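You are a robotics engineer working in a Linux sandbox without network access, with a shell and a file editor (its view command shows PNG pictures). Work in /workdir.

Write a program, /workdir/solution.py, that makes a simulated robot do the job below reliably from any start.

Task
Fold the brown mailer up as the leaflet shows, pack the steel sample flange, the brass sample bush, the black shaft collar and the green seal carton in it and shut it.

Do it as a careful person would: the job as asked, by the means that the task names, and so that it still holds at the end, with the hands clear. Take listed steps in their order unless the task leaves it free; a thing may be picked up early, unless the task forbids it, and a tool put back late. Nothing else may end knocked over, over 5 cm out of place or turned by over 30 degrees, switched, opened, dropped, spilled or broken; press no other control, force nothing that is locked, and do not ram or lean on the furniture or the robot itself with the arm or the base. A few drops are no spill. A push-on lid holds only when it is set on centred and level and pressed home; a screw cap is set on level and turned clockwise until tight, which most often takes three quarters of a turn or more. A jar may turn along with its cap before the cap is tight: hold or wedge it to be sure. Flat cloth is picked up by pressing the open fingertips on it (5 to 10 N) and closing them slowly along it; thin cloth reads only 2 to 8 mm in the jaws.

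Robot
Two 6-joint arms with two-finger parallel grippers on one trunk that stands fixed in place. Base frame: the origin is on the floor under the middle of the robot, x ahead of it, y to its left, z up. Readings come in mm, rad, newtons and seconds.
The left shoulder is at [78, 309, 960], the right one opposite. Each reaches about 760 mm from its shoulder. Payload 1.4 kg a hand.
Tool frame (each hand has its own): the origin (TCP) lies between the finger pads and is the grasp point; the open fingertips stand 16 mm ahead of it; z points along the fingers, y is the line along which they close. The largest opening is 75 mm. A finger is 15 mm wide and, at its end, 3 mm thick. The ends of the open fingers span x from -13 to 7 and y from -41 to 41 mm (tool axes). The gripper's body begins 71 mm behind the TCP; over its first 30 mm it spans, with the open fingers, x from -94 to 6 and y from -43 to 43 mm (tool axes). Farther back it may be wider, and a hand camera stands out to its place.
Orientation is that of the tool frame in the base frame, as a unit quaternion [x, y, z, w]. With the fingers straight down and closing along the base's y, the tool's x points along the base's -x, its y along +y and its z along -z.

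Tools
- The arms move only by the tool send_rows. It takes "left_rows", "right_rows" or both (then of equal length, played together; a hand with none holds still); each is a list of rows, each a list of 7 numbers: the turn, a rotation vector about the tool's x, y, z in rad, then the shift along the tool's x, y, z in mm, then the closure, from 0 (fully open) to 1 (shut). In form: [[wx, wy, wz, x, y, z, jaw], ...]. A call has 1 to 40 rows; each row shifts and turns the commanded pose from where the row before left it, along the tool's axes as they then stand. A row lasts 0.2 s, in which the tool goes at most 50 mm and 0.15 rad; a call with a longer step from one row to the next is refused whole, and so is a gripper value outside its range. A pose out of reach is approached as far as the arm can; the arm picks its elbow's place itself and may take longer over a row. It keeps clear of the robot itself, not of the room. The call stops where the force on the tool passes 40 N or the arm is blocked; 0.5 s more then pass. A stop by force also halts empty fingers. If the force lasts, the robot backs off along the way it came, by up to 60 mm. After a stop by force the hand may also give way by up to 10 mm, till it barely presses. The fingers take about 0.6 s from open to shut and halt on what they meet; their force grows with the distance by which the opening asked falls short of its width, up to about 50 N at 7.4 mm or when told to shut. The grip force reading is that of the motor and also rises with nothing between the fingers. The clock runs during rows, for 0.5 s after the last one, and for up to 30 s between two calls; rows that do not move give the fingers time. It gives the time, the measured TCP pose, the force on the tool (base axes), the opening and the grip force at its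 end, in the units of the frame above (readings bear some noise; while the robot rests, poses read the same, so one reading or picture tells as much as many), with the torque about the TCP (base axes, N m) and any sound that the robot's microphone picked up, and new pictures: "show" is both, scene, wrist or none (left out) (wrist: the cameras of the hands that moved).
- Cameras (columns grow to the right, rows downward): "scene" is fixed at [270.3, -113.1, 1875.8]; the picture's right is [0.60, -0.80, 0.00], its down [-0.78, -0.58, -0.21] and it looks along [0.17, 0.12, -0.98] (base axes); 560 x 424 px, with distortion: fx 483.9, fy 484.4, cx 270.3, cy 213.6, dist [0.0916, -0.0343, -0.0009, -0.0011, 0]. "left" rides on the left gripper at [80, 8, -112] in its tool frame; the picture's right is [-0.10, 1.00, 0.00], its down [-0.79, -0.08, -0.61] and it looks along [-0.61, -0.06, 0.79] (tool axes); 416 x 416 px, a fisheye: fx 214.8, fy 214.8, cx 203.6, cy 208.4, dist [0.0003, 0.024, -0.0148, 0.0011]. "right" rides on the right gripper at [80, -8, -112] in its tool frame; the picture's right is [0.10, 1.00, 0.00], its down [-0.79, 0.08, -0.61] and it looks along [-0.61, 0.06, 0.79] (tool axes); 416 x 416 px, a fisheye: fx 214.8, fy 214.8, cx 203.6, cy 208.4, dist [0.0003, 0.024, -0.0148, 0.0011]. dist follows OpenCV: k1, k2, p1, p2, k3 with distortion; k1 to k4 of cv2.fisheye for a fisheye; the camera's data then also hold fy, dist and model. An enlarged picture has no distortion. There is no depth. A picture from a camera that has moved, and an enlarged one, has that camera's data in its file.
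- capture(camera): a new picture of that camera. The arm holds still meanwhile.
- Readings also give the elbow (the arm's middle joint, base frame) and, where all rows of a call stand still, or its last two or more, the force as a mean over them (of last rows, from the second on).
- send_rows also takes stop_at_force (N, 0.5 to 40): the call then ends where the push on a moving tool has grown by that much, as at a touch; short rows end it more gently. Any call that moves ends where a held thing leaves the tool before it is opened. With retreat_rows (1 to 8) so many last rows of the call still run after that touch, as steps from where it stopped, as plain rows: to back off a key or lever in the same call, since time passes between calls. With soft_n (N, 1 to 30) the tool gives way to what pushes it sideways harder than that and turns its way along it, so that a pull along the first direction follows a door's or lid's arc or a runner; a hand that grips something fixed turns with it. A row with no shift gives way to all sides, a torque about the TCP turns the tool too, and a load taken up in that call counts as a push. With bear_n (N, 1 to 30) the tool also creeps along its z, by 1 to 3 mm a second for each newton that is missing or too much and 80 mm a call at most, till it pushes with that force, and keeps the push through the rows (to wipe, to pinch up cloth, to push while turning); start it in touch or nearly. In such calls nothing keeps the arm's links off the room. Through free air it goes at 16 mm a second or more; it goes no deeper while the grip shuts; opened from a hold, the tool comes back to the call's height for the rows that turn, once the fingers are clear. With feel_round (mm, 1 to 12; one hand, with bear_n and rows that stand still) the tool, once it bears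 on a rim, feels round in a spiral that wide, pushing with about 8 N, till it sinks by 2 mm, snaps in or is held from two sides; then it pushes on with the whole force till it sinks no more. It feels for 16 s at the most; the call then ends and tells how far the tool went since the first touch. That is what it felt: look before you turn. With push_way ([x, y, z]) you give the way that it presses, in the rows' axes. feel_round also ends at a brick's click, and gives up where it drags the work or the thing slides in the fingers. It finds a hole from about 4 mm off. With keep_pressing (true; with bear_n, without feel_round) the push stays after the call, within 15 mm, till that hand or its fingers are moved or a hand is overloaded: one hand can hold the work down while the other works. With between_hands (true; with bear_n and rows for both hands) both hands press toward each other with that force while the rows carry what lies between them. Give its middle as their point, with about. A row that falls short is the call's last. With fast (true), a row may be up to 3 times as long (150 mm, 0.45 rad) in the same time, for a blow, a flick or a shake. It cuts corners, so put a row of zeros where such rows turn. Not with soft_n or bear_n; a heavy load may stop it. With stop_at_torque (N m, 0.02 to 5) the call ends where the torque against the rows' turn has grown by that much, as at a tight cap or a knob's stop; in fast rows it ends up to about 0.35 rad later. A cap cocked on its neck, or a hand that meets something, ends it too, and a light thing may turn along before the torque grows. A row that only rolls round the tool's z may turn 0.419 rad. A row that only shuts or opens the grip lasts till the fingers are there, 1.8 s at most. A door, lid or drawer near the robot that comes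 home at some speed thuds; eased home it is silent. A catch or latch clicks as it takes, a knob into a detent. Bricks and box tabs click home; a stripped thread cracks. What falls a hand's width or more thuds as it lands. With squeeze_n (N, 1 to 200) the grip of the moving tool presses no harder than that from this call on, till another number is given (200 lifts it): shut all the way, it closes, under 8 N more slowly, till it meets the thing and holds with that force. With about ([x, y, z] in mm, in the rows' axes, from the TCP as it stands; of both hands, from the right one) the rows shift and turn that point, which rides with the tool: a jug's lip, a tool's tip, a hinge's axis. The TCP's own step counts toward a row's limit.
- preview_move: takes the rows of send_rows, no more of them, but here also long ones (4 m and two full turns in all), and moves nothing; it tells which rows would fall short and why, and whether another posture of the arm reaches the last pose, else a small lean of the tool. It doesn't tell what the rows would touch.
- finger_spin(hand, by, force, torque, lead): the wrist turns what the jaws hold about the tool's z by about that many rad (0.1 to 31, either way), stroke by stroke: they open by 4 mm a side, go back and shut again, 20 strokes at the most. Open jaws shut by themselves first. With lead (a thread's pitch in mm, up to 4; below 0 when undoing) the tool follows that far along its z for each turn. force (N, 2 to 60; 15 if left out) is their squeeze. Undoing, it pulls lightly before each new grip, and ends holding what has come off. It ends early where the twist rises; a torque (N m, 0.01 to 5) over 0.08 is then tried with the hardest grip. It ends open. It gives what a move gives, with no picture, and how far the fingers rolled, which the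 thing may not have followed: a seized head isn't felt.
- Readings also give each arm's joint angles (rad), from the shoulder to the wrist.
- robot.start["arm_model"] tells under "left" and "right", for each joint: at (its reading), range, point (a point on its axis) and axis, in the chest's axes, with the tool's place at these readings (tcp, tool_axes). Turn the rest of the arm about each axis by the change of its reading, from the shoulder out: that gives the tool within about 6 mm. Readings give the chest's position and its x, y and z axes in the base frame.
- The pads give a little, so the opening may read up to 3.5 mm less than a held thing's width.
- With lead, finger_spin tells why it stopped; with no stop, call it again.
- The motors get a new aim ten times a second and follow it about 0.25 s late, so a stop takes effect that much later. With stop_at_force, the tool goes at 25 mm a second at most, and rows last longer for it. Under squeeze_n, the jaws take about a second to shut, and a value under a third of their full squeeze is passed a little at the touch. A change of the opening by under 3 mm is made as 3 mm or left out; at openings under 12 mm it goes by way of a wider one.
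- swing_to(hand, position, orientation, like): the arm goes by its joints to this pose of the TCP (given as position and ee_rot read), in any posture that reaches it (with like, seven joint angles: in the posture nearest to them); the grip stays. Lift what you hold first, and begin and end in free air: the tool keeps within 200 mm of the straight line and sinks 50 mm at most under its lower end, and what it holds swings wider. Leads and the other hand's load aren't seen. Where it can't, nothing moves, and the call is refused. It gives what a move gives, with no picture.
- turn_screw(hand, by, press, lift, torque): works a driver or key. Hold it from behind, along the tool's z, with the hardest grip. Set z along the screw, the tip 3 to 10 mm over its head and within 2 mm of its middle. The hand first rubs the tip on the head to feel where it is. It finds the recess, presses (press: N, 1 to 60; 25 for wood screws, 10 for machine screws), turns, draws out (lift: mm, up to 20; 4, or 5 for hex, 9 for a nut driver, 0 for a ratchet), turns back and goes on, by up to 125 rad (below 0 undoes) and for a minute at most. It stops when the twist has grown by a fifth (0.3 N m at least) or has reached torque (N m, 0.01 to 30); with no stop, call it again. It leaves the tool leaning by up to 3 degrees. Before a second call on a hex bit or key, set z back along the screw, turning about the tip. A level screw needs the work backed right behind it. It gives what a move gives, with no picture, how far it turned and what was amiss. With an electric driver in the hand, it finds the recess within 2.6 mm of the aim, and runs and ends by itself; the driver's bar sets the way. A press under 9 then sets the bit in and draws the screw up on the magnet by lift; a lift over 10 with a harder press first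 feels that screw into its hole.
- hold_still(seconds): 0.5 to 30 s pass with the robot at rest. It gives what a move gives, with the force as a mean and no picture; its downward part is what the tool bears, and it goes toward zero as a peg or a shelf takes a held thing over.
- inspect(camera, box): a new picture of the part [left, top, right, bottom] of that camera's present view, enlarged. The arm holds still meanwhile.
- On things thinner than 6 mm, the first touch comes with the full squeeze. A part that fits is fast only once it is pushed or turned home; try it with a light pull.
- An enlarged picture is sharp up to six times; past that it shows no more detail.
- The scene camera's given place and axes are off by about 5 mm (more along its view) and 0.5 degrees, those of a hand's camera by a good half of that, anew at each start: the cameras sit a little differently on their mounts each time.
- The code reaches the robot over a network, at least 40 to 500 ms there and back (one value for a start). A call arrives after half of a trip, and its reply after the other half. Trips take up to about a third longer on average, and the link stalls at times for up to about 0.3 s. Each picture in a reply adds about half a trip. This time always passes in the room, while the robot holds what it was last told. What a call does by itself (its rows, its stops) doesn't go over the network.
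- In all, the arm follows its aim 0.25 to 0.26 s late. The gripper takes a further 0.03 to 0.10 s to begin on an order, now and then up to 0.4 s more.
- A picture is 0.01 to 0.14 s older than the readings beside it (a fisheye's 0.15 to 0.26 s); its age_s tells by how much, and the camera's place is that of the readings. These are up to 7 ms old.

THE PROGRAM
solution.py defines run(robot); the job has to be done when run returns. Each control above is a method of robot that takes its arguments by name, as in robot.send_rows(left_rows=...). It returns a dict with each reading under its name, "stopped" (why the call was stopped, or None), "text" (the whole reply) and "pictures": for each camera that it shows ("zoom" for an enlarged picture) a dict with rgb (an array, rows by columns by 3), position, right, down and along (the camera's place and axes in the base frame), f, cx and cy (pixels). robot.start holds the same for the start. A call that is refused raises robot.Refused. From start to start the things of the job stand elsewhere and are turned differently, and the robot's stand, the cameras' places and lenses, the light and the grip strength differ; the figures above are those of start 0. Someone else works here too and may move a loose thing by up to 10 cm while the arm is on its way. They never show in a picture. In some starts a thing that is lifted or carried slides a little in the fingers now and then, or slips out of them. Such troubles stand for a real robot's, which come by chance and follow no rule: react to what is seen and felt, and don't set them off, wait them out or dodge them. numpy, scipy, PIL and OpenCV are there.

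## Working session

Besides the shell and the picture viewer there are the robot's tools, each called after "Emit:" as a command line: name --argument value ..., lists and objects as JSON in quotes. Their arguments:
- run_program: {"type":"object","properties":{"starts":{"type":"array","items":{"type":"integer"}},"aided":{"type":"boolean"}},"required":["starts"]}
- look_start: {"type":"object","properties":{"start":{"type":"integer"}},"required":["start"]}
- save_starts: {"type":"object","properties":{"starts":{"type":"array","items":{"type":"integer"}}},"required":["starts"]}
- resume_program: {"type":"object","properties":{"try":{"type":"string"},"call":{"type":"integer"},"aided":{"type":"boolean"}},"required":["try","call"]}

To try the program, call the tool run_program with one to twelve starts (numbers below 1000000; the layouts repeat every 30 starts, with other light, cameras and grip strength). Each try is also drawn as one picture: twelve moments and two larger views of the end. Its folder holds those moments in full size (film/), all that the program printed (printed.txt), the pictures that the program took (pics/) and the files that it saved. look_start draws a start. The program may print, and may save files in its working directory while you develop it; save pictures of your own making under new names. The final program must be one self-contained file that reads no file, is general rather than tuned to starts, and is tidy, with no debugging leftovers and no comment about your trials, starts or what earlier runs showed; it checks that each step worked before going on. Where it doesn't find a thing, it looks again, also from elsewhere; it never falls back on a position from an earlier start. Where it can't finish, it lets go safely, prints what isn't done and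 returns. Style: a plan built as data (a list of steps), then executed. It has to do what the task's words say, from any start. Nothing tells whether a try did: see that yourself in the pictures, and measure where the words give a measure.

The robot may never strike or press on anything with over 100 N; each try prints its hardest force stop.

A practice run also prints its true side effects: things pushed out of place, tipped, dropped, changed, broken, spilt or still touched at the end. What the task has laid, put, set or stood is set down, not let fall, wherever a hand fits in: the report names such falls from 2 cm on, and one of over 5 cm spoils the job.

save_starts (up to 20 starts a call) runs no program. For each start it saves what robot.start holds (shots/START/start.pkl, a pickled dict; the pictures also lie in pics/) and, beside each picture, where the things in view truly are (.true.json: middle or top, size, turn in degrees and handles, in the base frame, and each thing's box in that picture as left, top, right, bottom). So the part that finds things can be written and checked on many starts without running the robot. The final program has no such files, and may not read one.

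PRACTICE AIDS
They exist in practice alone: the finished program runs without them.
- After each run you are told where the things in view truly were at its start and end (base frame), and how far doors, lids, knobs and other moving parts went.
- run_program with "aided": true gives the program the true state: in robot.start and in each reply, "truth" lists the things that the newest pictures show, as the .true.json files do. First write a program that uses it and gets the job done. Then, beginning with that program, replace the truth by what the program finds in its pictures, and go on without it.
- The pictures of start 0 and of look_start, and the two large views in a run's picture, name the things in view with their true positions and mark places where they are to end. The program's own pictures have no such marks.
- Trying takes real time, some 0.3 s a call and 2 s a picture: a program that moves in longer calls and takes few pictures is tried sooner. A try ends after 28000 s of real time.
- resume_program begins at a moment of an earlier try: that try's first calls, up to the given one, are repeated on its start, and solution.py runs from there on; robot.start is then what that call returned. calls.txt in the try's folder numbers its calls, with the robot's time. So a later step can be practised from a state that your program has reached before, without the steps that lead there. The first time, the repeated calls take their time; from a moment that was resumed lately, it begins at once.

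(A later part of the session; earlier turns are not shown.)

```bash
cd /workdir; ls; ls dev runs
```

```text
__pycache__
dev
pics
runs
shots
solution.py
start0
dev:
bot.py
box.py
dry.py
fing.py
geo.py
guard.py
lib.py
log.sh
lp.py
mk.sh
ops.py
parts.py
reach.py
rect.py
sheet.py
stiff.py
t1.py
t2.py
t3.py
t4.py
t5.py
t6.py
t7.py
t8.py
t9.py
top.py

runs:
003_start0
004_start14
005_start14
006_start14
007_start14
008_start14
009_start14
010_start10
010_start14
011_start14
012_start14
013_start25
014_start14
015_start14
016_start14
017_start14
018_start14
019_start14
020_start14
021_start14
022_start14
```

```bash
cd /workdir; cat dev/lib.py dev/box.py dev/bot.py dev/ops.py
```

```text
import numpy as np, cv2, time
from scipy.spatial.transform import Rotation as Rot
from PIL import Image
np.set_printoptions(precision=1, suppress=True, linewidth=200)
A=lambda *v: np.array(v[0] if len(v)==1 else v,float)
def unit(v): v=A(v); return v/np.linalg.norm(v)
def rot(axis,deg): return Rot.from_rotvec(unit(axis)*np.radians(deg)).as_matrix()
X_,Y_,Z_=np.eye(3)
def frame(z,x):
    z=unit(z); x=A(x); x=unit(x-z*(x@z)); return np.column_stack([x,np.cross(z,x),z])
DOWN=frame([0,0,-1],[-1,0,0])
class Kin:
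    def __init__(s,model,chest):
        k=[i for i,a in enumerate(model['axis']) if np.linalg.norm(a)>.5]; s.k=k
        s.q0=A(model['at'])[k]; s.lim=A(model['range'])[k]
        s.pt=A(model['point'])[k]+chest; s.ax=np.array([unit(a) for a in A(model['axis'])[k]])
        s.p0=A(model['tcp'])+chest; s.R0=Rot.from_matrix(A(model['tool_axes']).T).as_matrix()
    def fk(s,q,full=False):
        R=np.eye(3);t=np.zeros(3);P=[];W=[]
        for a,p,d in zip(s.ax,s.pt,q-s.q0):
            P.append(R@p+t);W.append(R@a)
            K=np.array([[0,-a[2],a[1]],[a[2],0,-a[0]],[-a[1],a[0],0]])
            r=np.eye(3)+np.sin(d)*K+(1-np.cos(d))*K@K
            t=t+R@(p-r@p);R=R@r
        p=R@s.p0+t;R=R@s.R0
        if not full: return p,R
        P=np.array(P);W=np.array(W)
        return p,R,np.vstack([np.cross(W,p-P).T,W.T]),P
    def ik(s,p,R,q=None,clip=True):
        q=(s.q0 if q is None else q).copy()
        for i in range(60):
            a,b,J,_=s.fk(q,True)
            e=np.r_[p-a,200*Rot.from_matrix(R@b.T).as_rotvec()];J[3:]*=200
            if np.linalg.norm(e)<.05:break
            d=J.T@np.linalg.solve(J@J.T+25*np.eye(6),e)
            q=q+d*min(1,.4/np.abs(d).max())
            if clip:q=np.clip(q,s.lim[:,0],s.lim[:,1])
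        return q,np.linalg.norm(e)
    def margin(s,q): return np.minimum(q-s.lim[:,0],s.lim[:,1]-q)
def _side(s,n):
    m=lambda pts:[(s*u,v) for u,v in pts]
    ear=[(90,54.7),(133,54.7),(137,58.5),(137,91.3),(112.5,105.5),(90,106.8)]
    ax=(0,-s,0)
    return {n+'fe':('fw',(s*90,0),ax,m([(u,-v) for u,v in ear])),n+'be':('bw',(s*90,0),ax,m(ear)),
      n+'o':('base',(s*93.2,0),ax,m([(93.2,-52.7),(151.2,-52.7),(151.2,52.7),(93.2,52.7)])),
      n+'t':(n+'o',(s*151.2,0),ax,m([(151.2,-48.5),(158.1,-48.5),(158.1,48.5),(151.2,48.5)])),
      n+'i':(n+'t',(s*158.1,0),ax,m([(158.1,-48.5),(213,-45.6),(213,45.6),(158.1,48.5)])),
      n+'w':('lid',(s*82.2,0),ax,m([(82.2,111.5),(98,114.5),(112,123),(123,136),(130.5,153),(130.5,184.5),(82.2,201.5)]))}
PANELS={'base':(None,None,None,[(-93.2,-51.5),(93.2,-51.5),(93.2,51.5),(-93.2,51.5)]),
  'fw':('base',(0,-51.5),(-1,0,0),[(-90,-51.5),(-90,-109),(90,-109),(90,-51.5)]),
  'bw':('base',(0,51.5),(1,0,0),[(-90,51.5),(90,51.5),(90,109.5),(-90,109.5)]),
  'lid':('bw',(0,109.5),(1,0,0),[(-82.2,109.5),(82.2,109.5),(82.2,209),(-82.2,209)]),
  'flap':('lid',(0,209),(1,0,0),[(-77.3,209),(77.3,209),(77.3,243),(72,255),(60,260.5),(-60,260.5),(-72,255),(-77.3,243)]),
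  **_side(1,'r'),**_side(-1,'l')}
def folded(ang):
    T={'base':(np.eye(3),np.zeros(3))}
    for n,(par,at,ax,_) in PANELS.items():
        if par:
            R,t=T[par];r=rot(ax,ang.get(n,0));c=A(*at,1.5);T[n]=(R@r,t+R@(c-r@c))
    return T
def on(n,p,**ang):
    R,t=folded(ang)[n];return A(p)@R.T+t
SHORT={'front wall':'fw','back wall':'bw','lid':'lid','tuck flap':'flap'}
for _s in('left','right'):
    for _k,_v in{'front ear':'fe','back ear':'be','outer wall':'o','wall top':'t','inner wall':'i','lid wing':'w'}.items(): SHORT[_s+' '+_k]=_s[0]+_v
import pickle
DRY=False
def say(*a):
    if DRY: print(*a)
    else: print(*a,file=open('log.txt','a'))
def pose_of(r,h): return A(r[h+'_position']),Rot.from_quat(r[h+'_ee_rot']).as_matrix()
def project(p,P):
    P=A(P)-p['position'];d=P@p['along'];x=P@p['right']/d;y=P@p['down']/d
    if p.get('model')=='radial':
        k1,k2,p1,p2,k3=p['dist'];r2=np.minimum(x*x+y*y,2);g=1+k1*r2+k2*r2*r2
        x,y=x*g+2*p1*x*y+p2*(r2+2*x*x),y*g+p1*(r2+2*y*y)+2*p2*x*y
    elif p.get('model')=='fisheye':
        x=P@p['right'];y=P@p['down'];r=np.hypot(x,y)+1e-9;t=np.arctan2(r,d);k=p['dist']
        g=t*(1+k[0]*t**2+k[1]*t**4+k[2]*t**6+k[3]*t**8)/r;x,y=x*g,y*g
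    return np.stack([x*p['f']+p['cx'],y*p.get('fy',p['f'])+p['cy']],-1)
def n3(v): return ','.join('%.0f'%x for x in v)
def sind(a): return np.sin(np.radians(a))
def cosd(a): return np.cos(np.radians(a))
KP=A(80,80,80,10,10,10)
TIP=A(0,0,16)
class W:
    """tip point (off, tool axes) at p, tool turned R, pushing with F"""
    def __init__(s,p=None,R=None,jaw=None,F=(0,0,0),off=TIP,step=None,**ang):
        s.ang=ang
        s.p=None if p is None else A(p);s.R=R;s.jaw=jaw;s.F=A(F);s.off=A(off);s.step=step
class Arm:
    def __init__(s,h,r):
        s.h=h;s.kin=Kin(r['arm_model'][h],A(r['chest position']))
        s.dead=A([5,12,10,14,9,9],[5,19,15,11,9,8])/1000
        s.jaw=round(1-r[h+'_opening']/75,2);s.read(r);s.sync()
    def read(s,r):
        s.p,s.R=pose_of(r,s.h);s.q=A(r[s.h+'_joint angles'])[s.kin.k];s.F=A(r[s.h+'_ft_force']);s.opening=r[s.h+'_opening']
    def sync(s,cmd=None):
        s.cmd=cmd or (s.p,s.R);off=s.aim.off if hasattr(s,'aim') else TIP;s.aim=W(s.p+s.R@off,s.R,s.jaw,off=off);s.qd=s.kin.ik(s.p,s.R,s.q)[0];s.way=np.zeros(6)
    def tip(s,off=None): return s.p+s.R@(s.aim.off if off is None else A(off))
    def command(s,q,w):
        p,R,J,_=s.kin.fk(q,True)
        tau=J[:3].T@w.F/1000+J[3:].T@np.cross(R@w.off,w.F)/1000
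        qc=q+tau/KP+np.where(s.way>0,s.dead[0],0)-np.where(s.way<0,s.dead[1],0)
        return s.kin.fk(np.clip(qc,s.kin.lim[:,0]+.02,s.kin.lim[:,1]-.02))
class Bot:
    def __init__(s,robot,prev=None):
        s.robot=robot;s.r=robot.start;s.log=[];s.M=None;s.ang={};s.states={}
        if 'arm_model' not in s.r or (prev and not DRY):
            import glob
            S=pickle.load(open(glob.glob('/workdir/runs/%s*/states.pkl'%prev)[0],'rb'))
            t=max(k for k in S if k<=s.r['time']+.01);s.states={k:v for k,v in S.items() if k<=t}
            arms,M,s.ang,s.scene=pickle.loads(S[t]);s.arm={}
            for h,(d,kin,aim) in arms.items():
                a=s.arm[h]=Arm.__new__(Arm);a.__dict__.update(d);a.kin=Kin.__new__(Kin);a.kin.__dict__.update(kin);a.aim=W();a.aim.__dict__.update(aim)
            s.M=MF(*M) if M else None
        else:
            s.arm={h:Arm(h,s.r) for h in('left','right')}
            s.scene={k:v for k,v in robot.start['pictures']['scene'].items() if k!='rgb'}
        s.L=s.arm['left'];s.R=s.arm['right']
    def save(s):
        arms={h:({k:v for k,v in a.__dict__.items() if k not in('kin','aim')},a.kin.__dict__,a.aim.__dict__) for h,a in s.arm.items()}
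        s.states[s.r['time']]=pickle.dumps((arms,s.M and (s.M.o,s.M.yaw),s.ang,s.scene))
        pickle.dump(s.states,open('states.pkl','wb'));pickle.dump(s.log,open('log.pkl','wb'))
    def go(s,step=30,turn=.11,hold=0,quiet=True,**kw):
        paths={h:kw.pop(h) for h in('left','right') if h in kw}
        paths={h:(w if isinstance(w,list) else [w]) for h,w in paths.items()}
        cmds={h:[] for h in paths}
        for i in range(max(len(w) for w in paths.values())):
            n=1;seg={}
            for h,ws in paths.items():
                a=s.arm[h];w=ws[min(i,len(ws)-1)];o=a.aim
                p0=o.p+o.R@(w.off-o.off)
                w=W(p0 if w.p is None else w.p,o.R if w.R is None else w.R,o.jaw if w.jaw is None else w.jaw,w.F,w.off,w.step,**w.ang)
                rv=Rot.from_matrix(w.R@o.R.T).as_rotvec();seg[h]=(p0,o,w,rv)
                n=max(n,np.linalg.norm(w.p-p0)/(w.step or step),np.linalg.norm(rv)/turn,np.linalg.norm(w.F-o.F)/4)
            n=int(np.ceil(n))
            for h,(p0,o,w,rv) in seg.items():
                a=s.arm[h]
                for t in np.arange(1,n+1)/n:
                    x=W(p0+t*(w.p-p0),Rot.from_rotvec(rv*t).as_matrix()@o.R,o.jaw+t*(w.jaw-o.jaw),o.F+t*(w.F-o.F),w.off)
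                    q,e=a.kin.ik(x.p-x.R@x.off,x.R,a.qd)
                    if e>1: say('   UNREACHABLE',h,x.p,'%.0f'%e,a.kin.margin(q).round(2).tolist())
                    d=q-a.qd;a.way=np.where(np.abs(d)>3e-4,np.sign(d),a.way);a.qd=q
                    cmds[h].append((*a.command(q,x),x.jaw,q,{k:s.ang.get(k,0)+t*(v-s.ang.get(k,0)) for k,v in w.ang.items()}))
                a.aim=w
                if DRY: s.ang.update(w.ang)
        s.send(cmds,hold,**kw)
        if quiet is not True:
            for h in ([quiet] if quiet else list(paths)[:1]): s.tell(h)
        return s.r
    def send(s,cmds,hold=0,**kw):
        rows={h:[] for h in cmds}
        for i in range(len(next(iter(cmds.values())))):
            n=1
            for h,c in cmds.items():
                a=s.arm[h];n=max(n,np.linalg.norm(c[i][0]-a.cmd[0])/49,Rot.from_matrix(a.cmd[1].T@c[i][1]).magnitude()/.148)
            n=int(np.ceil(n))
            for h,c in cmds.items():
                a=s.arm[h];p,R=a.cmd;w=Rot.from_matrix(R.T@c[i][1]).as_rotvec()/n;d=(c[i][0]-p)/n
                for k in range(n):
                    rows[h].append([*map(float,w),*map(float,R.T@d),float(np.clip(c[i][2],0,1))]);R=R@Rot.from_rotvec(w).as_matrix()
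                a.cmd=c[i][:2];a.jaw=c[i][2]
        for h in rows: rows[h]+=[[0]*6+[rows[h][-1][6]]]*hold
        for i in range(0,len(rows[h]),40):
            s.r=s.robot.send_rows(**{h+'_rows':rows[h][i:i+40] for h in rows},**kw)
            ex=[l for l in s.r['text'].split('\n') if not l.startswith(('time','left_','right_','chest','left joints','right joints','stops so far'))]
            if ex: say('   !!',' / '.join(ex)[:300])
            if s.r['stopped']: break
        for a in s.arm.values(): a.read(s.r)
        for h in rows:
            a=s.arm[h]
            s.log.append((h,a.cmd,a.qd,a.way,a.aim.F,{k:v for k,v in s.r.items() if k!='pictures'}))
            if s.r['stopped']: a.sync()
        s.angles();s.save()
        if ex and not s.r['stopped'] and 'reach' in ex[0]: raise RuntimeError('row fell short')
    def tell(s,h):
        a=s.arm[h];f=(lambda v:v@s.M.R) if s.M else (lambda v:v)
        say('t%.0f'%s.r['time'],h[0],'tip',n3(s.M.inv(a.tip()) if s.M else a.tip()),'e',n3(f(a.tip()-a.aim.p)),'F',n3(f(a.F)),'op%.0f'%a.opening if a.opening>1 else '',s.angles())
    def zoom(s,P,rad):
        c=project(s.scene,P);w=rad*s.scene['f']/np.linalg.norm(A(P)-s.scene['position'])
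        b=[int(max(0,c[0]-w*4/3)),int(max(0,c[1]-w)),int(min(560,c[0]+w*4/3)),int(min(424,c[1]+w))]
        r=s.robot.inspect(camera='scene',box=b);s.r['truth']=r.get('truth');return r['pictures']['zoom']
    def shot(s,h):
        r=s.robot.capture(camera=h);s.r['truth']=r.get('truth');return r['pictures'][h]
    def angles(s):
        t=s.r.get('truth') or []
        for x in t:
            if 'now' in x: s.ang[SHORT[x['name'][13:]]]=x['now']
        return ' '.join(SHORT[x['name'][13:]]+'=%.0f'%x['now'] for x in t if 'now' in x and abs(x['now'])>1.9)+' '+''.join('@%.0f,%.0f,%.0f'%(*x['centre'][:2],x['yaw'])+(' tilt%s'%x['tilt'] if x['tilt'] else '') for x in t if x['name']=='brown mailer')
class MF:
    def __init__(s,c,yaw,z=720):
        s.yaw=yaw;s.o=A(c[0],c[1],z);s.R=rot(Z_,yaw)
    def P(s,*p): return s.o+s.R@A(*p)
    def V(s,*p): return s.R@A(*p)
    def inv(s,p): return (A(p)-s.o)@s.R
def true_mf(truth):
    m=[x for x in truth if x['name']=='brown mailer'][0];return MF(m['centre'],m['yaw'])
def finger(R,side,jaw):
    """offset of the inner tip corner of the finger lying toward world direction side"""
    return A(0,np.sign(R[:,1]@side)*37.5*(1-jaw),16)

def pose(M,az,lean,cam):
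    """fingers lean degrees from straight down, pointing toward az; camera toward cam (degrees from u toward v)"""
    return M.R@rot((sind(az),-cosd(az),0),lean)@frame((0,0,-1),(cosd(cam),sind(cam),0))
def pose2(M,tu,tv,cam):
    """fingers point tu degrees toward +u and tv degrees toward +v"""
    a,c=np.tan(np.radians([tu,tv]));return pose(M,np.degrees(np.arctan2(c,a)),np.degrees(np.arctan(np.hypot(a,c))),cam)
WORLD=MF((0,0),0)
def ramp(p,F0,F1,n,off=TIP): return [W(p,F=A(F0)+(A(F1)-A(F0))*t,off=off) for t in np.arange(1,n+1)/n]
def locate(b,expect):
    b.M=expect if DRY else true_mf(b.r.get('truth') or b.robot.capture(camera='scene')['truth']);return b.M
def drag(b,goal,yaw,N=10):
    M=b.M;C=A(0,45,0);c0=M.P(*C);c1=MF(goal,yaw).P(*C);y0=M.yaw
    n=int(np.ceil(abs(yaw-y0)/50))
    for k in range(n):
        M=b.M;a0=M.yaw;a1=a0+(yaw-a0)/(n-k);p0=M.P(*C);p1=p0+(c1-p0)/(n-k)
        go={h:[] for h in b.arm};up={};pre={}
        for h,sg in(('left',1),('right',-1)):
            R=pose2(WORLD,12,-sg*20,180)
            P=[p0+(p1-p0)*t+rot(Z_,(a1-a0)*(t-.5))@A(0,sg*100,3) for t in np.linspace(0,1,7)]
            pre[h]=[W(P[0]+Z_*70,R,1),W(P[0]+Z_*12)]
            go[h]=[W(P[0],step=6),W(P[0],F=-Z_*N)]+[W(q,F=unit(q-p)*N*.65*min(1,np.linalg.norm(q-p)/3)-Z_*N,step=10) for p,q in zip(P,P[1:])]+[W(P[-1],F=-Z_*N)]
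        b.go(**pre);b.go(**go,quiet=False,hold=1)
        b.go(**{h:[W(a.tip(),F=-Z_*2),W(a.tip()+Z_*50)] for h,a in b.arm.items()})
        M=locate(b,MF(p1-rot(Z_,a1)@C,a1));say('   want',(p1-rot(Z_,a1)@C)[:2],a1,'got',M.o[:2],M.yaw)
def press(b,h,p,R,N=14):
    b.go(**{h:[W(p+Z_*80,R,1),W(p+Z_*14)]})
    b.go(**{h:[W(p+Z_*3),W(p+Z_*3,F=-Z_*N)]},step=8,quiet=False)
def other(h): return 'left' if h=='right' else 'right'
def edge_lift(b,h,edge,d,R,L,top,bend,push=14,gap=7):
    a=b.arm[h];off=finger(R,-d,0);p=edge-d*gap;o=b.arm[other(h)].aim
    brace=lambda k:W(o.p,F=A(0,0,o.F[2])-d*k*.5)
    g=lambda w,k=0,quiet=True,**kw:b.go(**{h:w,other(h):brace(k)},quiet=quiet or h,**kw)
    b.go(**{h:[W(p+Z_*60,R,0,off=off),W(p+Z_*14,off=off)]})
    b.go(**{h:[W(p,off=off),W(p,F=-Z_*2,off=off)]},step=8)
    p=a.tip()+d*(gap+3)
    g(ramp(p,d*3-Z_*3,d*push-Z_*3,4,off),push,quiet=False,hold=1,step=3)
    p=a.tip();arc=[]
    for th in np.linspace(0,top,6)[1:]:
        t=-Z_*sind(th)+d*cosd(th);n=Z_*cosd(th)+d*sind(th)
        arc.append(W(p+d*L*(1-cosd(th))+Z_*L*sind(th),F=t*push+n*bend*min(1,th/15),off=off))
    g(arc,push,step=8,quiet=False)
    p=a.tip()
    g([W(p,off=off),W(p-d*15,off=off),W(p-d*15+Z_*25,off=off)],step=10,quiet=False)
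```

```bash
cd /workdir; cat dev/t8.py dev/t9.py dev/dry.py dev/sheet.py dev/log.sh dev/mk.sh
```

```text
def front_grip(b,a0,tops):
    M=b.M;U=40
    def at(a,r,jaw=None,N=0): return W(M.P(U,*on('fw',(0,-51.5-r,1.5),fw=a)[1:]),M.R@rot(X_,90-a)@frame((0,0,-1),(-1,0,0)),jaw,F=-Z_*N,fw=a)
    b.go(right=[at(a0,85,.55),at(a0,28)],step=20,quiet=False)
    b.go(right=at(a0,28,1),hold=3,quiet=False)
    for t in tops:
        b.go(right=[at(a,28,1,5) for a in np.linspace(a0,t,5)],quiet=False,hold=1);a0=t
    b.go(right=at(a0-15,28,1,2),quiet=False)
    b.go(right=at(a0-15,28,.7),hold=2,quiet=False)
    b.go(right=at(a0-15,90),quiet=False)
def run(robot):
    b=Bot(robot);M=b.M=true_mf(robot.start['truth'])
    drag(b,(400,-40),8);M=b.M
    U=25
    press(b,'left',M.P(U,15,0),pose2(M,10,-38,180),16)
    edge_lift(b,'right',M.P(U,-109,0),M.V(0,1,0),pose2(M,5,10,180),58,48,6)
    if b.ang.get('fw',0)<15 and not DRY: return
    b.go(left=[W(b.L.tip()),W(b.L.tip()+Z_*50),W(M.P(0,200,80))])
    front_grip(b,b.ang.get('fw',45),(75,90,103))
    M=locate(b,M)
    press(b,'right',M.P(0,4,0),pose2(M,10,18,180),16)
    edge_lift(b,'left',M.P(0,260.5,0),M.V(0,-1,0),pose2(M,5,-10,180),51.5,38,5.5)
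    R=pose2(M,10,-50,180)
    b.go(left=[W(M.P(0,280,50),R,1),W(M.P(0,275,8)),W(M.P(0,250,6))],step=12,quiet=False)
    fl=b.ang.get('flap',25)
    def arc(a0,a1): return [W(M.P(*on('flap',(0,240,-3),bw=a,lid=10*k,flap=fl)),F=M.V(0,-sind(a),cosd(a))*2.2*k,bw=a,lid=10*k) for a in np.linspace(a0,a1,int((a1-a0)/8)+2) for k in [np.clip(a/15,0,1)]]
    a0=0
    for th in (20,45,70,85,95):
        b.go(left=arc(a0,th),step=20,hold=1,quiet=False);a0=th
    b.go(left=W(M.P(0,140,200)),quiet=False)
    b.zoom(M.P(0,30,50),220);b.tell('left')
def run(robot):
    b=Bot(robot);M=b.M=true_mf(robot.start['truth'])
    drag(b,(400,-40),8);M=b.M
    U=25
    press(b,'left',M.P(U,40,0),pose2(M,10,-38,180),20);o=b.L.aim;a=b.R
    def rep(tag):
        if DRY: return
        M=true_mf(b.r['truth']);b.angles();fw=b.ang['fw'];e=A(*M.inv(a.tip())[1:])-on('fw',(0,-109,0),fw=fw)[1:]
        F=a.F@M.R;t=A(cosd(fw),-sind(fw));n=A(sind(fw),cosd(fw))
        say('  %s fw %.1f pen %.1f up %.1f  P %.1f Fn %.1f'%(tag,fw,e@t,e@n,-F[1:]@t,-F[1:]@n))
        return fw
    for push,tu,tv in((14,5,10),(20,5,10),(10,5,10),(14,0,6),(14,5,20),(14,20,10),(14,-10,10),(20,0,20)):
        say(push,tu,tv);M=locate(b,M)
        d=M.V(0,1,0);R=pose2(M,tu,tv,180);off=finger(R,-d,0);p=M.P(U,-115,0)
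        g=lambda w,k=0,**kw:b.go(right=w,left=W(o.p,F=A(0,0,o.F[2])-d*k*.4),**kw)
        g([W(p+Z_*30,R,0,off=off),W(p+Z_*10,off=off)])
        g([W(p,off=off),W(p,F=-Z_*3,off=off)],step=8);rep('land')
        p=a.tip()+d*12
        g(ramp(p,d*3-Z_*5,d*push-Z_*4,4,off),push,hold=1,step=3);rep('push')
        p=a.tip()
        for th in (4,8,12,14,14):
            t=-Z_*sind(th)+d*cosd(th);n=Z_*cosd(th)+d*sind(th)
            g(W(p+d*58*(1-cosd(th))+Z_*58*sind(th),F=t*push+n*(2+5*th/15),off=off),push,step=8)
            if not DRY and (rep('lift')<.5 and th>5): break
        g([W(p,F=d*push*.7,off=off),W(p,off=off),W(p-d*15+Z_*10,off=off)],step=10)
# dry.py script [start] : kinematic dry run; prints guard margin, hand-hand gap, table/box clearance, joint margin per call
import sys,json
sys.path.insert(0,'/workdir/dev')
for f in('lib','box','bot','ops'): exec(open(f'/workdir/dev/{f}.py').read())
import geo
from scipy.spatial import cKDTree
def seg(a,b,n=12): return a+np.linspace(0,1,n)[:,None]*(b-a)
RAD=np.r_[[60]*12,[47]*12,[47]*12]
def links(P): return np.vstack([seg(P[2],P[3]),seg(P[3],P[4]),seg(P[4],P[5])])
def guard(Pa,Pb): return (np.linalg.norm(links(Pa)[:,None]-links(Pb)[None],axis=2)-RAD[:,None]-RAD[None]).min()
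_H={}
def cloud(h,jaw):
    k=(h,round(jaw,1))
    if k not in _H: _H[k]=np.vstack(list(geo.hand(h,k[1]).values())+[geo.cyl((-44,0,-135),(-44,0,-200),38)])
    return _H[k]
def panel_gap(P,ang,skip=()):
    """P in mailer frame -> {panel: clearance to its faces}"""
    o={}
    for n,(R,t) in folded(ang).items():
        if n in skip: continue
        Q=(P-t)@R;poly=A(PANELS[n][3]);lo,hi=poly.min(0),poly.max(0)
        Q=Q[(np.abs(Q[:,2])<45)&(Q[:,:2]>lo-40).all(1)&(Q[:,:2]<hi+40).all(1)]
        if not len(Q): continue
        e=np.roll(poly,-1,0)-poly;r=Q[:,None,:2]-poly[None]
        s=np.clip((r*e).sum(2)/(e*e).sum(1),0,1);d=np.linalg.norm(r-s[...,None]*e,axis=2).min(1)
        c=e[:,0]*r[...,1]-e[:,1]*r[...,0];ins=(c>=0).all(1)|(c<=0).all(1)
        o[n]=np.hypot(np.where(ins,0,d),Q[:,2]-1.5).min()-1.5
    return o
class Fake:
    Refused=Exception
    def __init__(s,n):
        s.start=pickle.load(open(f'/workdir/shots/{n}/start.pkl','rb'))
        s.start['truth']=json.load(open(f'/workdir/shots/{n}/pics/000_scene.true.json'))['things']
    def hold_still(s,**k): return s.start
DRY=True
def _send(s,cmds,hold=0,**kw):
    g=hh=tb=jm=bx=999;pg={}
    for i in range(len(next(iter(cmds.values())))):
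        for h,c in cmds.items():
            a=s.arm[h];a.cmd=c[i][:2];a.jaw=c[i][2];a.q=c[i][3];a.p,a.R=a.kin.fk(a.q)
            jm=min(jm,a.kin.margin(a.q).min())
        P={};C={}
        for h,a in s.arm.items():
            qc=a.kin.ik(*a.cmd,a.q)[0];P[h]=a.kin.fk(qc,True)[3];C[h]=a.p+cloud(h,a.jaw)@a.R.T
            if h in cmds:
                cc=a.cmd[0]+cloud(h,a.jaw)@a.cmd[1].T;bx=min(bx,cc[:,0].min(),P[h][3,0]-10)
                body=cloud(h,a.jaw)[:,2]<2;tb=min(tb,C[h][body,2].min()-720)
            ang=dict(s.ang)
            for c in cmds.values(): ang.update(c[i][4])
            if s.M:
                for n,d in panel_gap(s.M.inv(C[h][cloud(h,a.jaw)[:,2]<2]),ang).items(): pg[h[0]+'.'+n]=min(pg.get(h[0]+'.'+n,99),d)
        g=min(g,guard(P['left'],P['right']));hh=min(hh,cKDTree(C['left'][::3]).query(C['right'][::3],distance_upper_bound=99)[0].min(),99)
    print('  %s guard %.0f hands %.0f table %.0f minx %.0f joint %.2f'%('+'.join(h[0] for h in cmds),g,hh,tb,bx,jm),' '.join('%s:%.0f'%x for x in pg.items() if x[1]<7),'  <<<<' if g<12 or hh<10 or bx<185 or jm<.1 else '')
Bot.send=_send;Bot.tell=lambda s,h:0;Bot.shot=lambda s,h:0;Bot.zoom=lambda s,*a:0
if __name__=='__main__':
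    exec(open(sys.argv[1]).read())
    run(Fake(int(sys.argv[2]) if len(sys.argv)>2 else 14))
import sys,glob,os
from PIL import Image,ImageDraw
# sheet.py [run] [first] [last] [cols] [scale]
run=sys.argv[1] if len(sys.argv)>1 and sys.argv[1]!='-' else sorted(glob.glob('/workdir/runs/*'),key=os.path.getmtime)[-1]
if not os.path.isdir(run): run=glob.glob('/workdir/runs/'+run+'*')[0]
a=int(sys.argv[2]) if len(sys.argv)>2 else 1;b=int(sys.argv[3]) if len(sys.argv)>3 else 9999
cols=int(sys.argv[4]) if len(sys.argv)>4 else 3;sc=float(sys.argv[5]) if len(sys.argv)>5 else 1
f=[x for x in sorted(glob.glob(run+'/pics/*.png')) if a<=int(os.path.basename(x).split('_')[0])<=b]
if len(sys.argv)>6: f=[x for x in f if any(k in x for k in sys.argv[6].split(','))]
ims=[Image.open(x).convert('RGB') for x in f];w=int(max(i.width for i in ims)*sc);h=int(424*sc)
cols=min(cols,len(f))
W=Image.new('RGB',(w*cols,h*((len(f)+cols-1)//cols)))
for i,(x,im) in enumerate(zip(f,ims)):
    im=im.resize((int(im.width*sc),int(im.height*sc)),Image.LANCZOS);ImageDraw.Draw(im).text((3,3),os.path.basename(x)[:-4],fill=(255,0,0));W.paste(im,(w*(i%cols),h*(i//cols)))
W.save('/tmp/a.png');print(run,len(f),W.size)
#!/bin/sh
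d=$(ls -dt /workdir/runs/*${1}* | head -1); echo $d; cat $d/log.txt | tail -n ${2:-200}
#!/bin/sh
cd /workdir; cat dev/lib.py dev/box.py dev/bot.py dev/ops.py $@ > solution.py
```

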